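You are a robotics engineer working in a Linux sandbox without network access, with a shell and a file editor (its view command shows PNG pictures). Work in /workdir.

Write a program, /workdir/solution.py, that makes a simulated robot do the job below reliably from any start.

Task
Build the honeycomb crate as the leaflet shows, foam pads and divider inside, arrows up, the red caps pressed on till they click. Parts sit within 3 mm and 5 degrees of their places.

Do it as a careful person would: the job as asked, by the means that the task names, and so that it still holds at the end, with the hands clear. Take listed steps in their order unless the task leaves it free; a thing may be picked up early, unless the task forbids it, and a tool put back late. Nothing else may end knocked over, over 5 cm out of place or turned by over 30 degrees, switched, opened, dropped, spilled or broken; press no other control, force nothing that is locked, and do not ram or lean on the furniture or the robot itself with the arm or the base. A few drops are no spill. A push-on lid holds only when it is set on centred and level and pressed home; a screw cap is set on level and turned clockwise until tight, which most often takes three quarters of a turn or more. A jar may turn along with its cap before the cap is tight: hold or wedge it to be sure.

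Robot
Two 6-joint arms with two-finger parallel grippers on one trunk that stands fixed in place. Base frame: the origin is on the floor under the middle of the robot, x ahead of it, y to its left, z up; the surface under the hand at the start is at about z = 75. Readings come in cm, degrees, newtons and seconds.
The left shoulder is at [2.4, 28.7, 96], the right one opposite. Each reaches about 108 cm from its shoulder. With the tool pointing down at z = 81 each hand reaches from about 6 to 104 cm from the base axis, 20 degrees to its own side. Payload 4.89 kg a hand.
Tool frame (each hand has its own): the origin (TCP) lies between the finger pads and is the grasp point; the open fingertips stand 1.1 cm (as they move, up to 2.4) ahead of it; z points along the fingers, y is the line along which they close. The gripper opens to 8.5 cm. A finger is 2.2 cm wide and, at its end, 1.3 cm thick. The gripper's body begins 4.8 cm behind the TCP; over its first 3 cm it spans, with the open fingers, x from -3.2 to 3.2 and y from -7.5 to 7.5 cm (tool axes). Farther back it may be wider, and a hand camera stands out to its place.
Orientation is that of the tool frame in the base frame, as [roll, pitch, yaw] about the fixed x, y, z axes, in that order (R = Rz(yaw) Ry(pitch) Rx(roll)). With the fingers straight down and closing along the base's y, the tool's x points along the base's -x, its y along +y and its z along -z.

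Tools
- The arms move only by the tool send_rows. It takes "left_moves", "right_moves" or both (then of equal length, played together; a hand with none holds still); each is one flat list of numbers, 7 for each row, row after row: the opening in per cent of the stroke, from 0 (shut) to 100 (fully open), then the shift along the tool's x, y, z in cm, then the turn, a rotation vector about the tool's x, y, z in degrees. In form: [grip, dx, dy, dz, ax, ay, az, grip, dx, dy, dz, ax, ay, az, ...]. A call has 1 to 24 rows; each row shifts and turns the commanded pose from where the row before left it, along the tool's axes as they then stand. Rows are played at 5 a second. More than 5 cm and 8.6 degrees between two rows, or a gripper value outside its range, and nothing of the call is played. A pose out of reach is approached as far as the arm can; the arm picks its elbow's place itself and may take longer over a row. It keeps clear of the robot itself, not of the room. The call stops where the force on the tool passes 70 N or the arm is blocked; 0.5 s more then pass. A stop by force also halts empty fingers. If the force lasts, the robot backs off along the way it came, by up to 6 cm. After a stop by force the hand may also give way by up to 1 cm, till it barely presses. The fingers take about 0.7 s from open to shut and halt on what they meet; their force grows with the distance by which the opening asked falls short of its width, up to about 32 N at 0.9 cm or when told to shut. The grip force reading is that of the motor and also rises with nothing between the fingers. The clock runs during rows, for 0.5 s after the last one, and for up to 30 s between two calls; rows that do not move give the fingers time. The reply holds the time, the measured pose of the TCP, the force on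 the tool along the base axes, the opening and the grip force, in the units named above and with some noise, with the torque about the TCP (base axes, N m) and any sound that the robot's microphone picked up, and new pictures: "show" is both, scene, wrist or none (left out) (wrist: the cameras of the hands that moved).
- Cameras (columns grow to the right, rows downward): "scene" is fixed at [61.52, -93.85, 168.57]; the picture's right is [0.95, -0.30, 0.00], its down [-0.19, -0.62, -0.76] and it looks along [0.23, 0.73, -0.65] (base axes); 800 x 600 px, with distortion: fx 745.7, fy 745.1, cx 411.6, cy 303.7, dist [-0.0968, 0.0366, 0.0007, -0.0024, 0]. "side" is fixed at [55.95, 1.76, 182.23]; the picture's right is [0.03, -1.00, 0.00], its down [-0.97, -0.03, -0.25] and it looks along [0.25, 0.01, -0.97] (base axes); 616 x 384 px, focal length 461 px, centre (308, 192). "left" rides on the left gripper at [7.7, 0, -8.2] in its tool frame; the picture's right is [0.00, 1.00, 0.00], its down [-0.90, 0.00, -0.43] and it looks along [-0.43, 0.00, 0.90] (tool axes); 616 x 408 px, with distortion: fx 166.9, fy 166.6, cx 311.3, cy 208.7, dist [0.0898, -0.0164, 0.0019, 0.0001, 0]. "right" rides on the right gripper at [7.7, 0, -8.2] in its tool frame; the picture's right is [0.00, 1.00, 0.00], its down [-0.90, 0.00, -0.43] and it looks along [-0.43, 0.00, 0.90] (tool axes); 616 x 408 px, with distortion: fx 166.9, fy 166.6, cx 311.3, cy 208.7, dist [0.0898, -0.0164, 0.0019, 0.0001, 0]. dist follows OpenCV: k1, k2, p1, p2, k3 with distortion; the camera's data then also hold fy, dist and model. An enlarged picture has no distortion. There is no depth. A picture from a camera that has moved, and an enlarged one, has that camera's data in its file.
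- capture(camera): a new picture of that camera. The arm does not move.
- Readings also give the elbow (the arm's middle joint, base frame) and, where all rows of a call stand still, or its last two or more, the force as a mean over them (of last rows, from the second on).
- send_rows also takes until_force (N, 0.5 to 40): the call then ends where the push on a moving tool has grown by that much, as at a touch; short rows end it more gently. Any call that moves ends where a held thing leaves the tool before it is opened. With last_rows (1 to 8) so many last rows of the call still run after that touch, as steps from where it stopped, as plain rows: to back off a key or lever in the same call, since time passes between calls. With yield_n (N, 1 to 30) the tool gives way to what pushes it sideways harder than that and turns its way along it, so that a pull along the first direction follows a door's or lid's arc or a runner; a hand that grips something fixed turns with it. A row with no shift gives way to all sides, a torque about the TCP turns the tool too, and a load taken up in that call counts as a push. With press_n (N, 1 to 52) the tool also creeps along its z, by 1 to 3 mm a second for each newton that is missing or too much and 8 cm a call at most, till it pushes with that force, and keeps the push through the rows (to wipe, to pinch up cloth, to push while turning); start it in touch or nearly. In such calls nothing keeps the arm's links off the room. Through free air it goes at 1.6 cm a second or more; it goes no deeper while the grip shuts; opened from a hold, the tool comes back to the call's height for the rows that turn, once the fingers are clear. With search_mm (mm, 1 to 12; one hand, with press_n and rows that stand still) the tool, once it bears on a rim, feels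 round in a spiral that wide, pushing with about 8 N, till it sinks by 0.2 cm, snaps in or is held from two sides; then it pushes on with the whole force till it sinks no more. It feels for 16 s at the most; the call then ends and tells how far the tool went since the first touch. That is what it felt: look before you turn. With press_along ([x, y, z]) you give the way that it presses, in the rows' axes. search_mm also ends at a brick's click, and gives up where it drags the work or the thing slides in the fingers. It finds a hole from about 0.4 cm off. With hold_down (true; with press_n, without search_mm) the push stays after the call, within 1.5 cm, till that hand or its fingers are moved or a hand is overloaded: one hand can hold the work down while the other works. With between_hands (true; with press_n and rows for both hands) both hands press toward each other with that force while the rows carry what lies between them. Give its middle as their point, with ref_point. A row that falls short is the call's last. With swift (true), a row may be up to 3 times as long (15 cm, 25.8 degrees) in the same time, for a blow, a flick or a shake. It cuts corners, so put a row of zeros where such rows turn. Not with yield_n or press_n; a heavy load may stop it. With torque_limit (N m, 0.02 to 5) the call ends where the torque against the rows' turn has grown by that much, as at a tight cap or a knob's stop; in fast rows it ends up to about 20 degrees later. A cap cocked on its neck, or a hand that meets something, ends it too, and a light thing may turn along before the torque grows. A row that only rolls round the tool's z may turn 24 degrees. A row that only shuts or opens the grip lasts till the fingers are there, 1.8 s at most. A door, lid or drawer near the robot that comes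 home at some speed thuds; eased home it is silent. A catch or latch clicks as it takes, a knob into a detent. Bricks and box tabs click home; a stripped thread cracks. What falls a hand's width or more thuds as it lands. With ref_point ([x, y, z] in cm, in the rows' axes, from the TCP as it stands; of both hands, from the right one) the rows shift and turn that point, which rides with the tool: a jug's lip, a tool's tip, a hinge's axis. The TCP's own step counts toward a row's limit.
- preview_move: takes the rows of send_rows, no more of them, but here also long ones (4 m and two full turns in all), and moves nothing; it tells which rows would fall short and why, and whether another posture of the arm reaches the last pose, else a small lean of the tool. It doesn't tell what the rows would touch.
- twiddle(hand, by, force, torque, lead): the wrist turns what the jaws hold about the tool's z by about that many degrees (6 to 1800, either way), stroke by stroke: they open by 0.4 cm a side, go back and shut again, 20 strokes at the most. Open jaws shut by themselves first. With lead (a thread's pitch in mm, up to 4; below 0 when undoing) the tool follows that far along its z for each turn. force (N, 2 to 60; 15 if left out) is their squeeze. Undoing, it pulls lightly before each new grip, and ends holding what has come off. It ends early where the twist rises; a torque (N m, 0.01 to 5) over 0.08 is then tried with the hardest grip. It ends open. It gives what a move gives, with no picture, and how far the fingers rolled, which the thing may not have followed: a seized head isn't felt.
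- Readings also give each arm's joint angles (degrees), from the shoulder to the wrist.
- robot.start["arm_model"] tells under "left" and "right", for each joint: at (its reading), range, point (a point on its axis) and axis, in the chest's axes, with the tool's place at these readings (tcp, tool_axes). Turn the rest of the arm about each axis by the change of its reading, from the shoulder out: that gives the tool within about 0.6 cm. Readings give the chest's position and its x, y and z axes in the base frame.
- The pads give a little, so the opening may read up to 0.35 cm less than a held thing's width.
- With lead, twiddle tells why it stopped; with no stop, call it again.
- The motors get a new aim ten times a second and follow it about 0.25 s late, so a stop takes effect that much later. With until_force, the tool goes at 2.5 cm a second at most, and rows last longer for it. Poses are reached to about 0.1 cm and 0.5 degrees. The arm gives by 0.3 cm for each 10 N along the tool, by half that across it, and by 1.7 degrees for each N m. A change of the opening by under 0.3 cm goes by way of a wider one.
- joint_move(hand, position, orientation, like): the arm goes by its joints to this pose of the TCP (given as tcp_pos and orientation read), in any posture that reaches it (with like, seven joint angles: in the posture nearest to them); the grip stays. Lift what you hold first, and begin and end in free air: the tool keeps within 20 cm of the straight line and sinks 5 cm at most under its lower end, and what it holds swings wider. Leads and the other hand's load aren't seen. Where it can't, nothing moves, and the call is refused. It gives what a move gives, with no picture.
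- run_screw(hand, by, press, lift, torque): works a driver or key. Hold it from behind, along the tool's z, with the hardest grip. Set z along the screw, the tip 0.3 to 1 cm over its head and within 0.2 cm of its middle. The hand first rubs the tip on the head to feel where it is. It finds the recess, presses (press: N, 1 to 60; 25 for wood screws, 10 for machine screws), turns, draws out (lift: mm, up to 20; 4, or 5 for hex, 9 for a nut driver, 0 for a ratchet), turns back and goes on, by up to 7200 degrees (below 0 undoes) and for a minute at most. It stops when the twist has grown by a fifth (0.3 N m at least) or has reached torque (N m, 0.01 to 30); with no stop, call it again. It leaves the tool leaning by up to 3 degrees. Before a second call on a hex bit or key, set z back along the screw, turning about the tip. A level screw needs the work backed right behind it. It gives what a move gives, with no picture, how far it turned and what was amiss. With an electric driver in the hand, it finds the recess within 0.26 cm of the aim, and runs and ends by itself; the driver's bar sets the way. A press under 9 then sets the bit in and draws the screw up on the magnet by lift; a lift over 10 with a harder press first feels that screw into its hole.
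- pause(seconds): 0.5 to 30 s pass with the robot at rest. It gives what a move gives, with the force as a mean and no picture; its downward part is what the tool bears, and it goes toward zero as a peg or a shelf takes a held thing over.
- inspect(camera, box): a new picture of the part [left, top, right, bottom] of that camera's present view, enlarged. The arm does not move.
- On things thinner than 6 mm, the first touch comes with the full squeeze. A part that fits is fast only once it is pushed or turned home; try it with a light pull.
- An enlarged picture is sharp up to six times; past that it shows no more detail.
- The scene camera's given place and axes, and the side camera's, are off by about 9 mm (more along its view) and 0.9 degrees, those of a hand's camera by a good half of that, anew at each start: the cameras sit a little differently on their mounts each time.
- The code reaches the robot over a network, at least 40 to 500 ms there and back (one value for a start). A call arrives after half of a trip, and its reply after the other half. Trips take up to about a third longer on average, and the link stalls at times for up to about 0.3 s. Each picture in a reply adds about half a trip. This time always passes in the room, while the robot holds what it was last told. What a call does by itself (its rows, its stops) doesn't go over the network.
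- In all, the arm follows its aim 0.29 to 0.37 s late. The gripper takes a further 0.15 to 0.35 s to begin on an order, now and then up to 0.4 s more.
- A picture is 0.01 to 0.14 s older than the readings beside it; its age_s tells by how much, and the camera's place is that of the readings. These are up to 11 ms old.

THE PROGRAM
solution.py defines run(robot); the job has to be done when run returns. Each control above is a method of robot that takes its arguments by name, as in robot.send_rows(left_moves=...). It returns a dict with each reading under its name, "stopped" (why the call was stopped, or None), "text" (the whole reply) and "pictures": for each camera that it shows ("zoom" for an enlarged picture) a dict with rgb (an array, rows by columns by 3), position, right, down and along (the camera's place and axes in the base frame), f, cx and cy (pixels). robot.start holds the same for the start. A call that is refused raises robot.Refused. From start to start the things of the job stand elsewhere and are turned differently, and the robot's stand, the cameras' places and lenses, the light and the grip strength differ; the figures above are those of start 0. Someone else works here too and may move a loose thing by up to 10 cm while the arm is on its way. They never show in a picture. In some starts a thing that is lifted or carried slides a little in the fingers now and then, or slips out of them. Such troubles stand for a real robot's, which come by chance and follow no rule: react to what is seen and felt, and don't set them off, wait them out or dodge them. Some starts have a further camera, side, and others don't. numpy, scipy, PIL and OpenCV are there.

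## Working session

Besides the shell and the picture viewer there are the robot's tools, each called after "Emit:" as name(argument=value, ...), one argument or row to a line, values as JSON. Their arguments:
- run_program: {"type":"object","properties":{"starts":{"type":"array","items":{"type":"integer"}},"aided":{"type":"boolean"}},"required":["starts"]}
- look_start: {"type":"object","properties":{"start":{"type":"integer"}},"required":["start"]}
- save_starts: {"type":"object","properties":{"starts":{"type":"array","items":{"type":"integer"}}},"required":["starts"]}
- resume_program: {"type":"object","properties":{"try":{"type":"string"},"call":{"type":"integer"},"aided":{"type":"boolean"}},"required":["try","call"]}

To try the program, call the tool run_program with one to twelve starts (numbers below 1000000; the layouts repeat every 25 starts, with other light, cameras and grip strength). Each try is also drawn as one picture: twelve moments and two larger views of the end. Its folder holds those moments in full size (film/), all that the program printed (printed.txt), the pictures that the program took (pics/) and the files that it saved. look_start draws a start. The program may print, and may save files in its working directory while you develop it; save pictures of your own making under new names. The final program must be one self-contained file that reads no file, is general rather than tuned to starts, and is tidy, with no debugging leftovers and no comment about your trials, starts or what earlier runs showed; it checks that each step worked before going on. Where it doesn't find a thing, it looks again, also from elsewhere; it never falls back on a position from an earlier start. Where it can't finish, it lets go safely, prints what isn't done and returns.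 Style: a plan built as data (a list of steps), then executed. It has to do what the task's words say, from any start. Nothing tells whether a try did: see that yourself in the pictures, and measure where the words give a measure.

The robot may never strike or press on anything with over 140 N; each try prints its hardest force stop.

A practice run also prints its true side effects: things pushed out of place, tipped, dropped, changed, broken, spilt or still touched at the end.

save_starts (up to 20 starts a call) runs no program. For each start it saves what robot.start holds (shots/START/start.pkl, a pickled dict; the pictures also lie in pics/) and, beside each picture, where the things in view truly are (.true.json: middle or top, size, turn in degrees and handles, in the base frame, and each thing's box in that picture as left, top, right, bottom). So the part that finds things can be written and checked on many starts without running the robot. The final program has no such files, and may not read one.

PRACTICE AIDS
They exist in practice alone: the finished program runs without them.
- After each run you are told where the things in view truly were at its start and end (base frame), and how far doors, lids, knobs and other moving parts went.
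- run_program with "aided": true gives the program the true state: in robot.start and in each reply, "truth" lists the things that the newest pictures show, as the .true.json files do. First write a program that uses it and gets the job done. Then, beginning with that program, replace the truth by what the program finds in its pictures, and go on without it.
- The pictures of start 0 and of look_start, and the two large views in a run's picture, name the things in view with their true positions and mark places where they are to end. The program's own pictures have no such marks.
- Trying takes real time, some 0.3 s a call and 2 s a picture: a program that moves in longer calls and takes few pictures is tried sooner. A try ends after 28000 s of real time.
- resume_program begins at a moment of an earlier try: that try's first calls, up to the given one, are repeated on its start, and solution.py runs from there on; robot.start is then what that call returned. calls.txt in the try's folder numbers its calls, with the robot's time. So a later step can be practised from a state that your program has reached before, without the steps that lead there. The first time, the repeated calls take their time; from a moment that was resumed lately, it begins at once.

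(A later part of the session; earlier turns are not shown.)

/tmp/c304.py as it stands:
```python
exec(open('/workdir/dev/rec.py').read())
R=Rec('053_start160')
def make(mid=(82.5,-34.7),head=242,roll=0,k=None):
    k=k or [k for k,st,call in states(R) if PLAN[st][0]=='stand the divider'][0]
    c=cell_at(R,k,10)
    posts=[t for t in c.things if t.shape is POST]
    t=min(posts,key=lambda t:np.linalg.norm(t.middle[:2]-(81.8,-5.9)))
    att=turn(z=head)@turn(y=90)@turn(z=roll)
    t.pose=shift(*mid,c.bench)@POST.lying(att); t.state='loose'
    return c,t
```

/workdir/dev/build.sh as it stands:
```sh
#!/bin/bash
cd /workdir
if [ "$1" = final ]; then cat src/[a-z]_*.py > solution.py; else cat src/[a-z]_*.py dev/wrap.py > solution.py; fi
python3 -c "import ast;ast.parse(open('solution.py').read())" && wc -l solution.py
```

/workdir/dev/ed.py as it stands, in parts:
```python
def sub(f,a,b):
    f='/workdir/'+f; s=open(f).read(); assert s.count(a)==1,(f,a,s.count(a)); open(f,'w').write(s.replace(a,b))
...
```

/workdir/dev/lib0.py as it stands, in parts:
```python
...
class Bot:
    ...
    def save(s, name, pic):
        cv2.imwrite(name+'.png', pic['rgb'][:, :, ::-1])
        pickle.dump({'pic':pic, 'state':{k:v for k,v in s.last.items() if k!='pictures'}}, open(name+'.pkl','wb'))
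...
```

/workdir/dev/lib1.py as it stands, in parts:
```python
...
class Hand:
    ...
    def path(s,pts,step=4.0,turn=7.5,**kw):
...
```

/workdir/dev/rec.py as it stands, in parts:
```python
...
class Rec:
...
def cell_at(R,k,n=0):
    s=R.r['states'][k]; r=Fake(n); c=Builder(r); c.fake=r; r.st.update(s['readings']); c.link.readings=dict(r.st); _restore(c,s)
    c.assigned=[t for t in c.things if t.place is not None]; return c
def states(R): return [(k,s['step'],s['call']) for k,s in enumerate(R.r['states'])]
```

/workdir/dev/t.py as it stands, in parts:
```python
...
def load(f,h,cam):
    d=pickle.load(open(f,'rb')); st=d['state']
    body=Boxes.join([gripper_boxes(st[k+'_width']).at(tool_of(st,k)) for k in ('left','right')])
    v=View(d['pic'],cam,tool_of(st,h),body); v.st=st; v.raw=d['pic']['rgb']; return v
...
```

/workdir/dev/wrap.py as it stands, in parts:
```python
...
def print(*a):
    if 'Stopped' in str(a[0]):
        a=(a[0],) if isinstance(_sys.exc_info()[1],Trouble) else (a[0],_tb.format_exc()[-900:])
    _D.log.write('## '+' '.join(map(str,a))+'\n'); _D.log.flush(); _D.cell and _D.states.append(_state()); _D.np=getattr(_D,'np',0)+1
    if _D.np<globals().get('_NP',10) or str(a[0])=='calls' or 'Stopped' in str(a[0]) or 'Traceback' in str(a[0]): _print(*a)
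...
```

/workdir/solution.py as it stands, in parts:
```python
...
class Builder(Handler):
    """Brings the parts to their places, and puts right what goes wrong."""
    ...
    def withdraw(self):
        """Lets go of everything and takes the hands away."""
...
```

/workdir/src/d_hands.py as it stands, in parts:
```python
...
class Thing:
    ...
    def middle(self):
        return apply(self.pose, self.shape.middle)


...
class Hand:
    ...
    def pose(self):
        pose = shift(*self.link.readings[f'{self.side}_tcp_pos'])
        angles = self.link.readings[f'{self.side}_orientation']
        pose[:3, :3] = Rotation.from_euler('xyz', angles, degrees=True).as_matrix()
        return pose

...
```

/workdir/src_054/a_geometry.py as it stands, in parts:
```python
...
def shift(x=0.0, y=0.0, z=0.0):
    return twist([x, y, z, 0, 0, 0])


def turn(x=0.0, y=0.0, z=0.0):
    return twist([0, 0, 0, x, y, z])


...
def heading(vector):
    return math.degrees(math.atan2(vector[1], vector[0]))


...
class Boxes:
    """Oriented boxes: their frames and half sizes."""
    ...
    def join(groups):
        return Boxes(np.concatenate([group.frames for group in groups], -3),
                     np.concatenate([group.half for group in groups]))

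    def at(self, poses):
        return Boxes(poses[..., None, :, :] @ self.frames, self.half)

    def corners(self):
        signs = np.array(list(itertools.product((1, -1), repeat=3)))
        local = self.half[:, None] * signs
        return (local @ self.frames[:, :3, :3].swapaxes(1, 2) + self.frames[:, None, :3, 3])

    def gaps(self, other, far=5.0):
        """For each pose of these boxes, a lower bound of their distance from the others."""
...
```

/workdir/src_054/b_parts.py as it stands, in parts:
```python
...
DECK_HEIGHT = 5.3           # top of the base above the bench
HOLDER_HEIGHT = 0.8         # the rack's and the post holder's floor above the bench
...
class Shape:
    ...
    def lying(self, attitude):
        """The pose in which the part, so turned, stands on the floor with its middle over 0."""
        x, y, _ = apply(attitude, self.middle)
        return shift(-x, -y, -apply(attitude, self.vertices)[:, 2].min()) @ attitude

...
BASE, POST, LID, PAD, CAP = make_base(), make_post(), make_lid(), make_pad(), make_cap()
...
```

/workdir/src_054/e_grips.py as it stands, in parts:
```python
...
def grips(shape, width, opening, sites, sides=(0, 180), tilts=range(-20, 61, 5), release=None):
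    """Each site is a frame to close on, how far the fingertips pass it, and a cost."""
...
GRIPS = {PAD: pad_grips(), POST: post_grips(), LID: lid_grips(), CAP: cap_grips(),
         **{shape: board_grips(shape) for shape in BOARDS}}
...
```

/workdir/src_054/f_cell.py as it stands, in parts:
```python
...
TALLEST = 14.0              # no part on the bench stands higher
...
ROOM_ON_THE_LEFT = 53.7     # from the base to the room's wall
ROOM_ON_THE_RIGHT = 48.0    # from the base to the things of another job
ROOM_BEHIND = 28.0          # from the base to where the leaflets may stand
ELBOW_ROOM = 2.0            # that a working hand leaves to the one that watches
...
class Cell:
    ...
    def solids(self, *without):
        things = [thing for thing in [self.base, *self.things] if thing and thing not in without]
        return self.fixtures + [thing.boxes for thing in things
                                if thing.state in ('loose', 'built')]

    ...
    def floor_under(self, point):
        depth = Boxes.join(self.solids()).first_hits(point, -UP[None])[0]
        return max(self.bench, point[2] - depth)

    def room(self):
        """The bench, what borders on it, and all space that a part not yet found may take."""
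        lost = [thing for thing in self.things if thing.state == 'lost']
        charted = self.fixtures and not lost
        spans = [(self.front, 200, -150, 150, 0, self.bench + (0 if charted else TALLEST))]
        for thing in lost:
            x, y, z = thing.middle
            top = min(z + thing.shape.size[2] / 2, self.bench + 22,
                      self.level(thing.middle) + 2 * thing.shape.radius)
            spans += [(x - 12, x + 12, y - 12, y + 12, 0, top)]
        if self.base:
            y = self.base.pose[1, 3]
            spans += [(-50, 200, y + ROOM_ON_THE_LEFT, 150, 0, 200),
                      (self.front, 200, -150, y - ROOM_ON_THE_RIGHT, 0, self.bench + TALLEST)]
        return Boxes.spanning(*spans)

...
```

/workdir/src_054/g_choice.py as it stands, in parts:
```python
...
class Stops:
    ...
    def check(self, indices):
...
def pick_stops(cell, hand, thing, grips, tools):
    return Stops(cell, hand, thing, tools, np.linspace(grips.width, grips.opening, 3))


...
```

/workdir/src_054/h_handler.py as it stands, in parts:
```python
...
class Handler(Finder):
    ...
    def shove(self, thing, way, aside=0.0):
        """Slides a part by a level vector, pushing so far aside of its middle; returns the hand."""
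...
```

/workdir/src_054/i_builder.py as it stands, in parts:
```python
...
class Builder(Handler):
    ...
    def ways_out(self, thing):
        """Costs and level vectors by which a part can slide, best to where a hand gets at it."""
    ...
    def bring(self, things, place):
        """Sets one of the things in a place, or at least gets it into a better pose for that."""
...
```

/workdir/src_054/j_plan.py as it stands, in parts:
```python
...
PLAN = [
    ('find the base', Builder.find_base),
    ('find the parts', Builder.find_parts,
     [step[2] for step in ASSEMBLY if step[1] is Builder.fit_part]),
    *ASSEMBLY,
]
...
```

```bash
cd /workdir && cat > /tmp/t1.py <<'E'
exec(open('/tmp/c304.py').read())
import time
for roll in (0,90,180,270):
    c,t=make(roll=roll)
    print('roll',roll,t.middle.round(2),heading(t.pose[:3,0]), t.pose[2,:3].round(1),'gap',t.shape.solids.at(t.pose).gaps(Boxes.join(c.solids(t))))
    for g in GRIPS[POST]:
        for h in c.hands[1:]:
            p=pick_stops(c,h,t,g,t.pose@g.approaches); n0=np.isfinite(p.costs).sum(); p.check(np.arange(len(p.tools))); print('  ',g.width,h.side,len(p.tools),n0,np.isfinite(p.costs).sum())
    print('  ways',[(round(float(a),1),w.round(1)) for a,w in c.ways_out(t)])
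    calls=[]
    c.travel=lambda *a,**k: None
    for cost,way in c.ways_out(t):
        print('    ',way.round(1),'shove',bool(c.shove(Thing(POST,t.pose.copy(),t.home),way) if 0 else None))
for f in c.fixtures: print(f.corners().reshape(-1,3).min(0),f.corners().reshape(-1,3).max(0))
print(c.room().corners().min(1),c.room().corners().max(1))
E
python3 /tmp/t1.py
```

```text
roll 0 [ 82.5  -34.7   76.54] -118.00000000000001 [-1.  0.  0.] gap [-0.8]
   3.1 right 3532 530 0
   4.15 right 224 0 0
   1.0 right 1026 126 0
  ways [(1.0, array([3.6, 1.1, 0. ])), (1.6, array([2.8, 5.3, 0. ])), (0.8, array([3., 0., 0.]))]
     [ 2.  -1.1  0. ] shove False
     [3.6 1.1 0. ] shove False
     [3.5 6.6 0. ] shove False
     [3. 0. 0.] shove False
roll 90 [ 82.5  -34.7   76.54] -27.999999999999996 [-0.  1.  0.] gap [-0.8]
   3.1 right 3532 333 0
   4.15 right 224 0 0
   1.0 right 1026 12 0
  ways [(19.9, array([1.4, 0.4, 0. ])), (2.4, array([4.2, 7.9, 0. ])), (19.9, array([1.5, 0. , 0. ]))]
     [1.4 0.4 0. ] shove False
     [4.2 7.9 0. ] shove False
     [1.5 0.  0. ] shove False
roll 180 [ 82.5  -34.7   76.54] 33.12186355386651 [1. 0. 0.] gap [-0.65]
   3.1 right 3532 333 0
   4.15 right 224 0 0
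   1.0 right 1026 12 0
  ways []
roll 270 [ 82.5  -34.7   76.54] 152.0 [ 0. -1.  0.] gap [0.147]
   3.1 right 3532 530 0
   4.15 right 224 0 0
   1.0 right 1026 120 0
  ways []
[ 86.947 -33.511  74.992] [ 92.988 -27.47   78.192]
[ 86.938 -28.539  74.992] [ 93.01  -22.467  78.192]
[ 86.981 -18.546  74.992] [ 92.993 -12.534  78.192]
[ 86.955 -23.568  74.992] [ 92.995 -17.528  78.192]
[ 77.537 -35.534  74.992] [ 81.551 -13.532  76.992]
[ 74.344 -35.542  74.992] [ 78.415 -13.529  76.992]
[ 71.097 -35.348  74.992] [ 75.187 -13.332  76.992]
[ 64.428 -35.493  74.992] [ 68.437 -13.491  76.992]
[ 67.644 -35.492  74.992] [ 71.688 -13.484  76.992]
[[  56.644 -150.       0.   ]
 [ -50.      57.824    0.   ]
 [  56.644 -150.       0.   ]] [[200.    150.     74.992]
 [200.    150.    200.   ]
 [200.    -43.876  88.992]]
```

```bash
cd /workdir && python3 - <<'E'
from PIL import Image
f=Image.open('runs/054_start304/film/11_810s.png').convert('RGB'); print(f.size)
import glob
print(glob.glob('start0/pics/*'))
a=Image.open('start0/pics/000_scene.png').convert('RGB'); b=Image.open('start0/pics/000_side.png').convert('RGB')
o=Image.new('RGB',(1440,600)); o.paste(a,(0,0)); o.paste(b,(800,0)); o.save('/tmp/a.png')
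E
cat runs/054_start304/pics/375_zoom.json | head -50 | tr -d '\n '
```

```text
(640, 400)
['start0/pics/000_scene.png', 'start0/pics/000_left.json', 'start0/pics/000_left.png', 'start0/pics/000_scene.json', 'start0/pics/000_right.png', 'start0/pics/000_side.json', 'start0/pics/000_right.json', 'start0/pics/000_side.png']
{"position":[84.67,-47.35,98.51],"right":[-0.9842,-0.1769,0.0023],"down":[-0.113,0.6393,0.7606],"along":[-0.136,0.7483,-0.6492],"f":238.5,"cx":302.8,"cy":275.4,"age_s":0.046}
```

View /tmp/a.png

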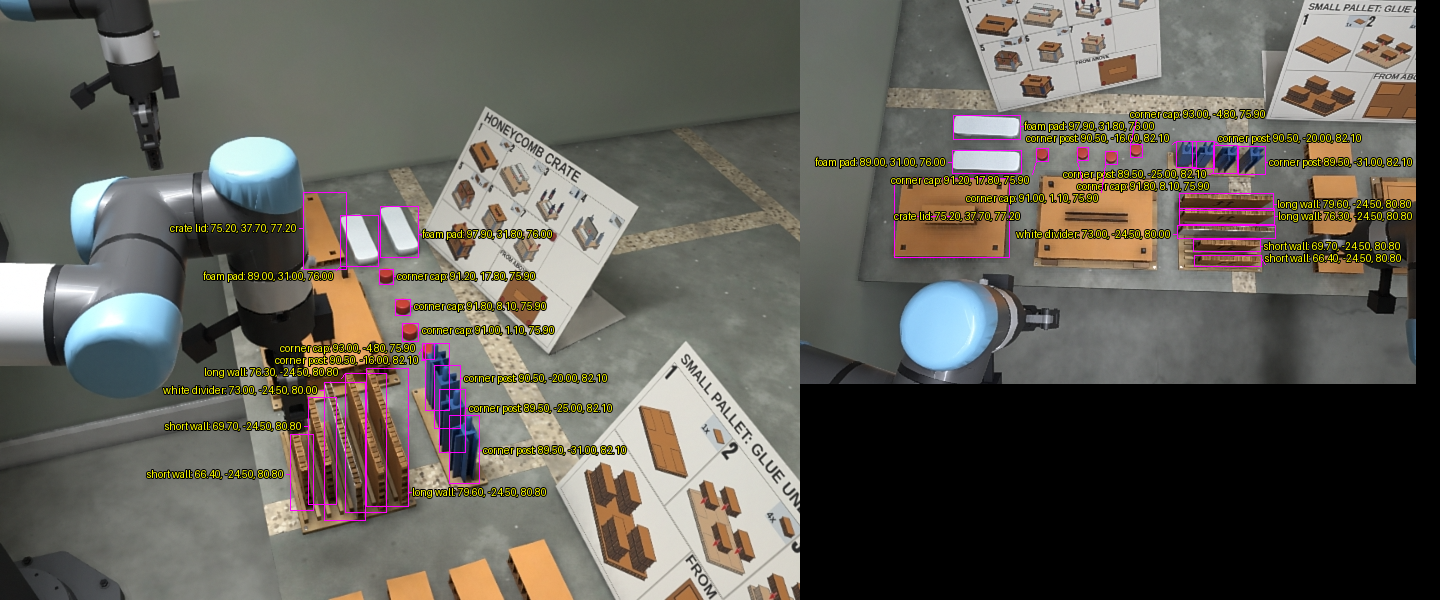

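```bash
cd /workdir && cat > /tmp/t2.py <<'E'
import json,numpy as np,cv2
def cam(f):
    d=json.load(open(f+'.json')); R=np.array([d['right'],d['down'],d['along']]); return d,R,np.array(d['position'])
def proj(f,P):
    d,R,p=cam(f); L=(np.array(P,float)-p)@R.T; return L[:,:2]/L[:,2:]*d['f']+(d['cx'],d['cy'])
ims=[]
for n in (375,377,381,379):
    f=f'runs/054_start304/pics/{n}_zoom'; im=cv2.imread(f+'.png'); d,R,p=cam(f); print(n,p,R[2])
    for x in range(0,616,50): cv2.line(im,(x,0),(x,6),(0,0,255),1); cv2.putText(im,str(x),(x,16),0,.3,(0,0,255))
    for y in range(0,411,50): cv2.line(im,(0,y),(6,y),(0,0,255),1); cv2.putText(im,str(y),(8,y+3),0,.3,(0,0,255))
    for z,col in ((75,(0,255,0)),(80,(255,0,0))):
        P=np.array([(x,-44,z) for x in np.arange(60,100,1.)]); 
        for q in proj(f,P): 
            if abs(q).max()<2000: cv2.circle(im,tuple(int(v) for v in q),1,col,-1)
    ims.append(im)
cv2.imwrite('/tmp/a.png',np.vstack([np.hstack(ims[:2]),np.hstack(ims[2:])]))
E
python3 /tmp/t2.py; ls shots; ls shots/0/pics; python3 -c "
import json,glob
for f in glob.glob('/workdir/shots/0/pics/*.true.json'):
    d=json.load(open(f)); d=d['things'] if isinstance(d,dict) else d
    print(f,sorted({t['name'] for t in d}))"
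```

```text
375 [ 84.67 -47.35  98.51] [-0.136   0.7483 -0.6492]
377 [ 76.02 -39.89 100.67] [ 0.4666  0.394  -0.7918]
381 [ 80.19 -22.12  97.6 ] [ 0.133  -0.748  -0.6503]
379 [ 79.96 -36.66 100.89] [ 0.3334  0.2769 -0.9012]
0
1
10
11
12
13
14
15
16
17
18
19
2
20
21
22
23
24
3
4
5
6
7
8
9
000_left.json
000_left.png
000_left.true.json
000_right.json
000_right.png
000_right.true.json
000_scene.json
000_scene.png
000_scene.true.json
000_side.json
000_side.png
000_side.true.json
/workdir/shots/0/pics/000_side.true.json ['corner cap', 'corner post', 'crate lid', 'foam pad', 'long wall', 'short wall', 'white divider']
/workdir/shots/0/pics/000_scene.true.json ['corner cap', 'corner post', 'crate lid', 'foam pad', 'long wall', 'short wall', 'white divider']
/workdir/shots/0/pics/000_right.true.json ['corner cap', 'corner post', 'crate lid', 'foam pad', 'long wall', 'short wall', 'white divider']
/workdir/shots/0/pics/000_left.true.json ['corner cap', 'corner post', 'crate lid', 'foam pad', 'long wall', 'short wall', 'white divider']
```

View /tmp/a.png

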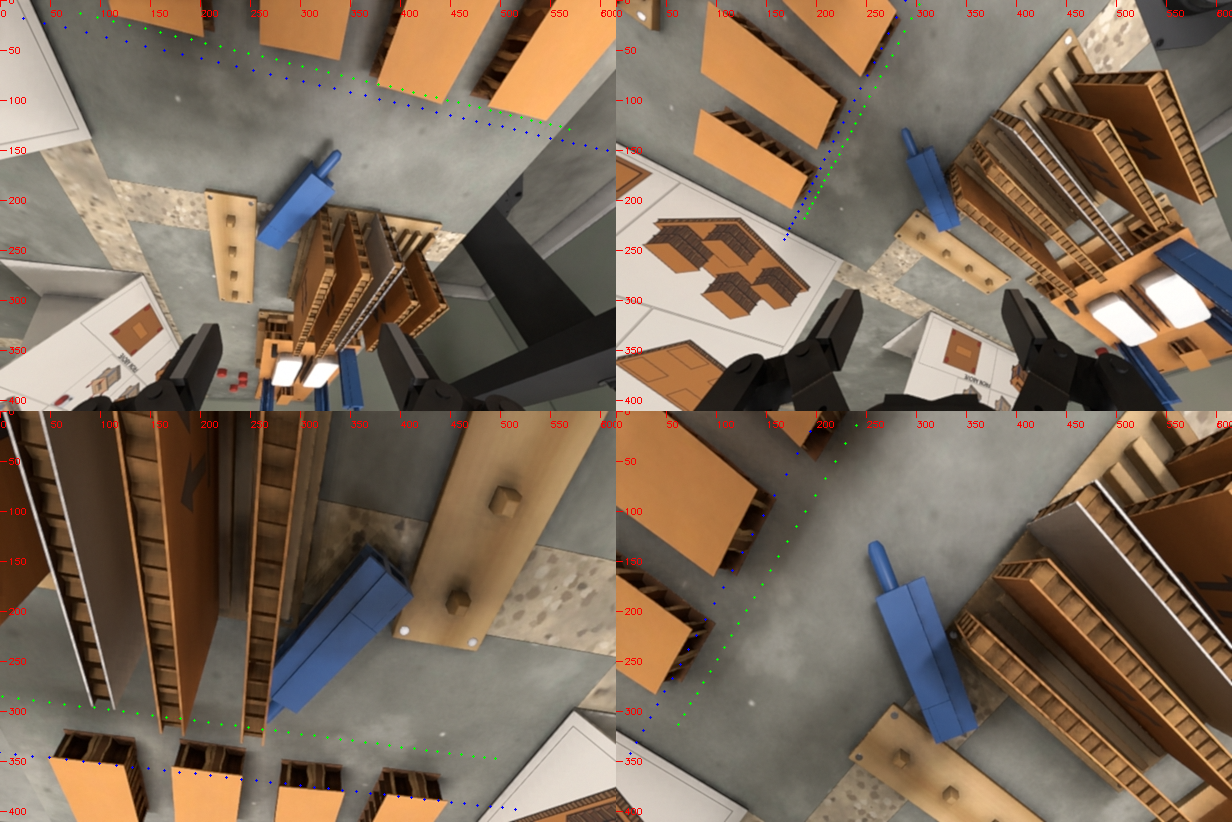

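```bash
cd /workdir && cat > /tmp/t3.py <<'E'
import json,numpy as np,cv2,os
ims=[]
for n in range(25):
    f=f'shots/{n}/pics/000_side'
    if not os.path.exists(f+'.png'): continue
    d=json.load(open(f+'.json')); R=np.array([d['right'],d['down'],d['along']]); p=np.array(d['position']); im=cv2.imread(f+'.png')
    # bird's-eye view of the plane z=78
    X,Y=np.meshgrid(np.arange(112,52,-.25),np.arange(-25,-80,-.25),indexing='ij'); L=(np.dstack([X,Y,0*X+78])-p)@R.T; q=(L[...,:2]/L[...,2:]*d['f']+(d['cx'],d['cy'])).astype(np.float32)
    o=cv2.remap(im,q[...,0],q[...,1],cv2.INTER_CUBIC)
    for y in (-44,-60): cv2.line(o,(int((-25-y)*4),0),(int((-25-y)*4),239),(0,255,0),1)
    cv2.putText(o,str(n),(3,12),0,.45,(0,255,255)); ims.append(o)
print(len(ims)); ims+= [0*ims[0]]*(-len(ims)%6)
cv2.imwrite('/tmp/a.png',np.vstack([np.hstack(ims[i:i+6]) for i in range(0,len(ims),6)]))
a=[cv2.imread(f'shots/{n}/pics/000_right.png') for n in (0,3,7,12)]
cv2.imwrite('/tmp/b.png',np.vstack([np.hstack(a[:2]),np.hstack(a[2:])]))
E
python3 /tmp/t3.py
```

```text
25
```

View /tmp/a.png

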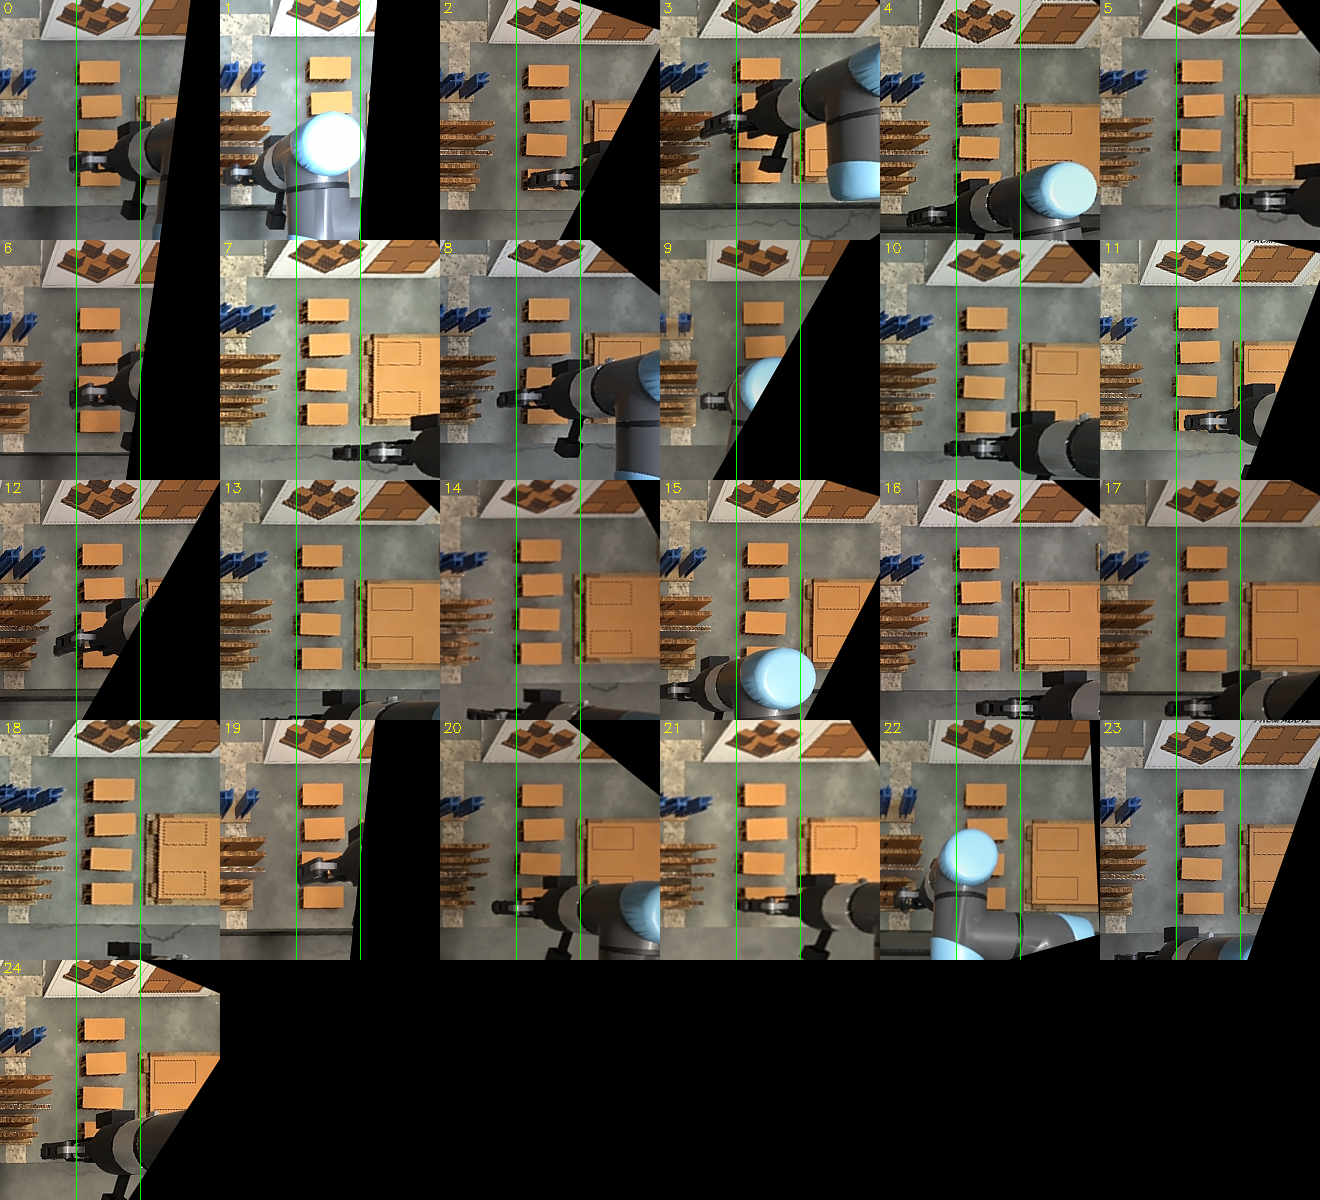

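View /tmp/b.png

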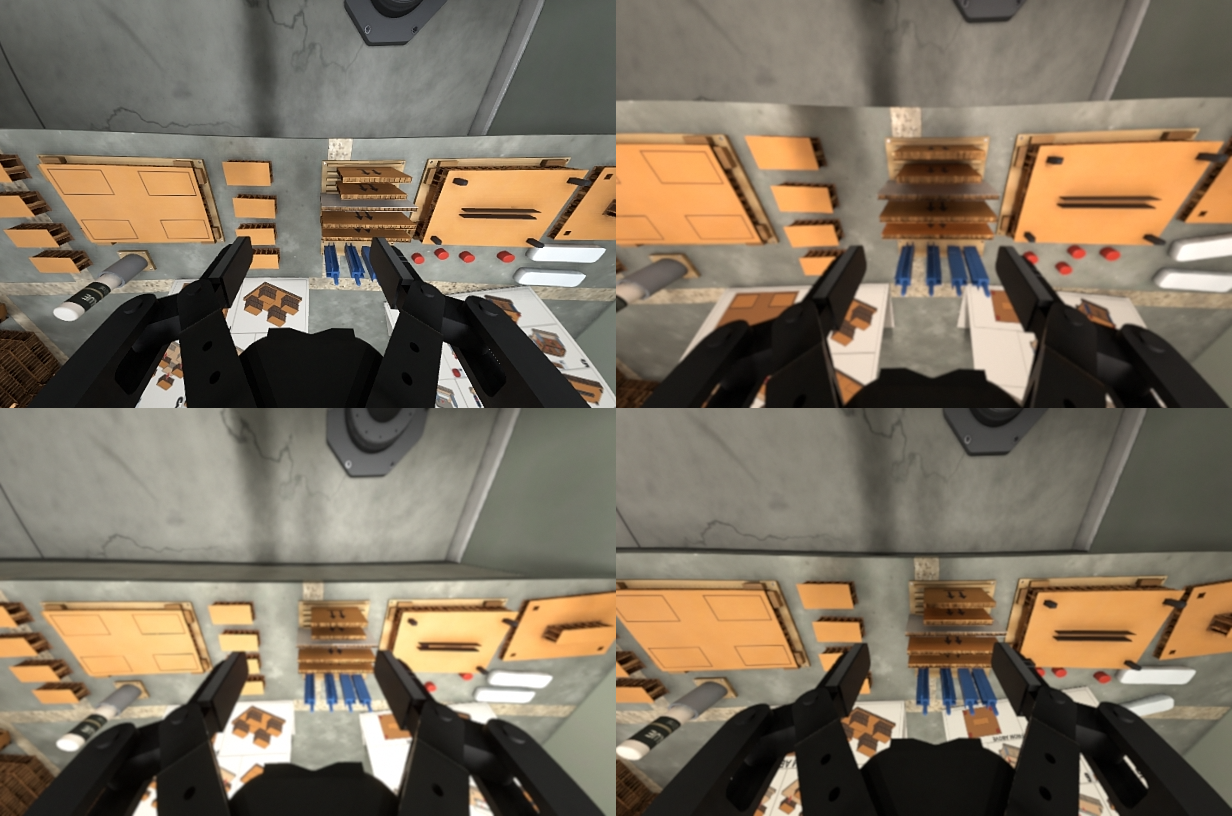

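```bash
cd /workdir && python3 - <<'E'
exec(open('dev/ed.py').read())
sub('src/f_cell.py',"""ROOM_ON_THE_RIGHT = 48.0    # from the base to the things of another job
""","""NEXT_JOB = (48, 5), (74, TALLEST)   # from the base to its flat and its tall things, and heights
""")
sub('src/f_cell.py',"""            spans += [(-50, 200, y + ROOM_ON_THE_LEFT, 150, 0, 200),
                      (self.front, 200, -150, y - ROOM_ON_THE_RIGHT, 0, self.bench + TALLEST)]
""","""            spans += [(-50, 200, y + ROOM_ON_THE_LEFT, 150, 0, 200)]
            spans += [(self.front, 200, -150, y - aside, 0, self.bench + height)
                      for aside, height in NEXT_JOB]
""")
E
grep -n ROOM_ON_THE_RIGHT src/*.py; python3 /tmp/t1.py | head -32
```

```text
roll 0 [ 82.5  -34.7   76.54] -118.00000000000001 [-1.  0.  0.] gap [-0.8]
   3.1 right 3532 530 6
   4.15 right 224 0 0
   1.0 right 1026 126 30
  ways [(0.6, array([ 2. , -1.1,  0. ])), (1.0, array([3.6, 1.1, 0. ])), (0.8, array([1.4, 2.6, 0. ])), (0.4, array([-0.4,  1.4,  0. ])), (0.4, array([-1.4, -0.4,  0. ])), (0.6, array([-0. ,  2.2,  0. ])), (0.8, array([3., 0., 0.]))]
     [ 2.  -1.1  0. ] shove False
     [3.6 1.1 0. ] shove False
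     [1.4 2.6 0. ] shove False
     [-0.4  1.4  0. ] shove False
     [-1.4 -0.4  0. ] shove False
     [-0.   2.2  0. ] shove False
     [3. 0. 0.] shove False
roll 90 [ 82.5  -34.7   76.54] -27.999999999999996 [-0.  1.  0.] gap [-0.8]
   3.1 right 3532 333 0
   4.15 right 224 0 0
   1.0 right 1026 12 6
  ways [(0.6, array([ 2. , -1.1,  0. ])), (1.0, array([3.6, 1.1, 0. ])), (0.8, array([1.4, 2.6, 0. ])), (0.8, array([3., 0., 0.]))]
     [ 2.  -1.1  0. ] shove False
     [3.6 1.1 0. ] shove False
     [1.4 2.6 0. ] shove False
     [3. 0. 0.] shove False
roll 180 [ 82.5  -34.7   76.54] 33.12186355386651 [1. 0. 0.] gap [-0.65]
   3.1 right 3532 333 0
   4.15 right 224 0 0
   1.0 right 1026 12 4
  ways [(0.4, array([-0. ,  1.5,  0. ]))]
     [-0.   1.5  0. ] shove False
roll 270 [ 82.5  -34.7   76.54] 152.0 [ 0. -1.  0.] gap [0.147]
   3.1 right 3532 530 6
   4.15 right 224 0 0
   1.0 right 1026 120 34
  ways []
```

```bash
cd /workdir && cat > dev/mc.py <<'E'
# offline: can the planner get at a part that lies anywhere?  usage: mc.py shape seed count
exec(open('/workdir/dev/rec.py').read())
import os
R=Rec('053_start160')
class Done(Exception): pass
def scene(title):
    k=[k for k,st,call in states(R) if PLAN[st][0]==title][0]
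    return cell_at(R,k,10)
def sample(c,t,r,box):
    sh=t.shape; others=Boxes.join(c.solids(t))
    while True:
        x,y=r.uniform(*box[:2]),r.uniform(*box[2:])
        att=turn(z=r.uniform(0,360))@turn(y=90)@turn(z=r.choice([0,90,180,270,270,180]))
        if sh is PAD: att=turn(z=r.uniform(0,360))
        if sh is CAP and r.uniform()<.5: att=turn(z=r.uniform(0,360))@turn(y=180*r.integers(2))
        p=shift(x,y,c.bench)@sh.lying(att)
        for z in (0,HOLDER_HEIGHT+.02,DECK_HEIGHT+.02):
            q=shift(z=z)@p
            if sh.solids.at(q).gaps(others)[0]>0 and (z==0 or abs(c.floor_under(np.array([x,y,c.bench+z+.5]))-c.bench-z)<.1): return q
def trial(c,t,place,rounds=8):
    log=[]
    def transfer(g): log.append(f'grasp w{g.grips.width} {g.hand.side}'); raise Done
    c.transfer=transfer; c.troubles=0; c.slides=[]
    for k in range(rounds):
        c.moves=k; t.state='loose'
        try:
            a=t.middle; c.bring([t],place); log.append(f'slide {(t.middle-a)[:2].round(1)}')
        except Done: return True,log
        except Trouble as e:
            c.troubles+=1; log.append(str(e)[:12])
            if c.troubles>=3: break
    return False,log
def post_case(seed,box=(60,100,-42,-8)):
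    r=np.random.default_rng(seed); c=scene('stand the divider'); c.hands[0].grip=8.5
    t=[t for t in c.things if t.shape is POST][r.integers(4)]; t.state='loose'; t.pose=sample(c,t,r,box); return c,t
if __name__=='__main__' and sys.argv[0].endswith('mc.py'):
    for seed in range(int(sys.argv[1]),int(sys.argv[2])):
        c,t=post_case(seed); m=t.middle.round(1); h=round(heading(t.pose[:3,2])); up=t.pose[2,:2].round(); t0=time.time()
        ok,log=trial(c,t,t.place); print(seed,'OK ' if ok else 'BAD',m,h,up,log,round(time.time()-t0),flush=True)
E
export OMP_NUM_THREADS=1 OPENBLAS_NUM_THREADS=1; (timeout 280 python3 dev/mc.py 0 100 > /tmp/mc0.txt 2>&1 &) ; timeout 280 python3 dev/mc.py 100 200 > /tmp/mc1.txt 2>&1; sleep 1; cat /tmp/mc0.txt /tmp/mc1.txt | awk '{print $2}' | sort | uniq -c; cat /tmp/mc0.txt /tmp/mc1.txt | grep -v "\['grasp" | cut -c1-200
```

```text
    200 OK
0 OK  [ 70.8 -40.6  76.5] 6 [ 0. -1.] ['slide [6.7 0.7]', 'grasp w1.0 right'] 4
5 OK  [ 87.1 -39.9  76.5] -160 [1. 0.] ['slide [-2.7  1.3]', 'grasp w3.1 right'] 2
13 OK  [96.4 -8.5 76.5] 103 [-1.  0.] ['slide [-3.7 -0. ]', 'grasp w3.1 left'] 9
14 OK  [ 85.7 -23.4  76.5] -86 [-1.  0.] ['slide [ 0.3 -4.5]', 'grasp w1.0 right'] 9
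22 OK  [ 84.8 -25.3  76.5] 81 [1. 0.] ['slide [ 0.  -7.5]', 'grasp w3.1 right'] 4
35 OK  [ 63.9 -42.   76.5] 163 [-0.  1.] ['slide [1.  3.2]', 'grasp w3.1 right'] 5
71 OK  [ 68.2 -40.4  76.5] -172 [1. 0.] ['slide [12.6  1.8]', 'grasp w3.1 right'] 6
85 OK  [ 80.6 -39.3  76.5] -8 [1. 0.] ['slide [1.8 1.3]', 'grasp w3.1 right'] 2
90 OK  [ 76.6 -42.   76.5] 47 [1. 0.] ['slide [8.2 0. ]', 'grasp w1.0 right'] 4
91 OK  [ 96.4 -14.1  76.5] 105 [-0.  1.] ['slide [-1.5 -0. ]', 'grasp w1.0 right'] 1
93 OK  [ 86.5 -40.1  76.5] -10 [-0.  1.] ['slide [0.3 1.8]', 'grasp w3.1 right'] 5
98 OK  [ 95.8 -40.8  76.5] -166 [-0.  1.] ['slide [1.3 2.2]', 'grasp w1.0 right'] 4
104 OK  [ 87.9 -39.9  76.5] -10 [-0.  1.] ['slide [-1.5  2.1]', 'grasp w3.1 right'] 6
115 OK  [ 60.3 -41.9  76.5] -148 [1. 0.] ['slide [-1.   1.5]', 'grasp w3.1 right'] 5
119 OK  [ 90.3 -41.2  76.5] -157 [-0.  1.] ['slide [-1.3  3. ]', 'grasp w3.1 right'] 5
120 OK  [ 83.3 -27.   76.5] 102 [-1.  0.] ['slide [ 0.6 -2.9]', 'grasp w3.1 right'] 7
128 OK  [ 72.5 -41.2  76.5] -3 [-1.  0.] ['slide [-12.    0.5]', 'grasp w3.1 right'] 5
132 OK  [ 98.  -41.8  76.5] -87 [1. 0.] ['slide [-3.   2.7]', 'grasp w3.1 right'] 2
139 OK  [ 98.  -39.   76.5] -83 [1. 0.] ['slide [-2.2 -0.3]', 'grasp w3.1 right'] 2
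144 OK  [ 71.8 -39.5  76.5] -21 [1. 0.] ['slide [14.5  0. ]', 'grasp w3.1 right'] 10
147 OK  [ 76.  -39.2  76.5] -151 [ 0. -1.] ['slide [-1.4  0.4]', 'grasp w3.1 right'] 4
152 OK  [ 70.4 -40.3  76.5] -166 [-0.  1.] ['slide [-3.5  2.1]', 'grasp w1.0 right'] 7
153 OK  [ 96.8 -41.7  76.5] -10 [ 0. -1.] ['slide [0.6 3.3]', 'grasp w3.1 right'] 3
157 OK  [ 98.4 -12.8  76.5] -78 [1. 0.] ['slide [-3.7 -0.8]', 'grasp w1.0 right'] 1
176 OK  [ 98.8 -18.2  76.5] 118 [1. 0.] ['slide [-2.6 -1.4]', 'grasp w3.1 right'] 3
```

```bash
cd /workdir && cat > /tmp/mc2.py <<'E'
import sys; a,b=int(sys.argv[1]),int(sys.argv[2]); sys.argv=['x']
exec(open('/workdir/dev/mc.py').read())
for seed in range(a,b):
    r=np.random.default_rng(seed); c=scene('stand the divider')
    t=[t for t in c.things if t.shape is POST][r.integers(4)]; t.state='loose'
    while True:
        t.pose=sample(c,t,r,(60,100,-42,22))
        if POST.solids.at(shift(z=.1)@t.pose).gaps(Boxes.join([x.boxes for x in [c.base,*c.things] if x is not t and x.shape is not CAP]+c.fixtures[4:]))[0]<0.5: break
    m=t.middle.round(1); h=round(heading(t.pose[:3,2])); up=t.pose[2,:2].round(); t0=time.time()
    ok,log=trial(c,t,t.place); print(seed,'OK ' if ok else 'BAD',m,h,up,log,round(time.time()-t0),flush=True)
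E
export OMP_NUM_THREADS=1 OPENBLAS_NUM_THREADS=1; (nice timeout 900 python3 /tmp/mc2.py 1000 1200 > /tmp/mc2.txt 2>&1 &)
dev/build.sh && cat > dev/postdrop.py <<'E'

_DROP={'post':0.6}; _SPAN=(0.0,0.9)
E
cat dev/postdrop.py dev/drop.py >> solution.py && cat >> solution.py <<'E'
_WALL=1500; _NP=4
def _script(robot):
    b=Builder(robot)
    for title,action,*args in PLAN:
        if 'long wall' in title: break
        if 'caps' in title: continue
        try: action(b,*args)
        except Trouble as t:
            print(f'Stopped: {t}'); break
    b.withdraw()
E
python3 -c "import ast;ast.parse(open('solution.py').read())"
```

```text
2718 solution.py
```

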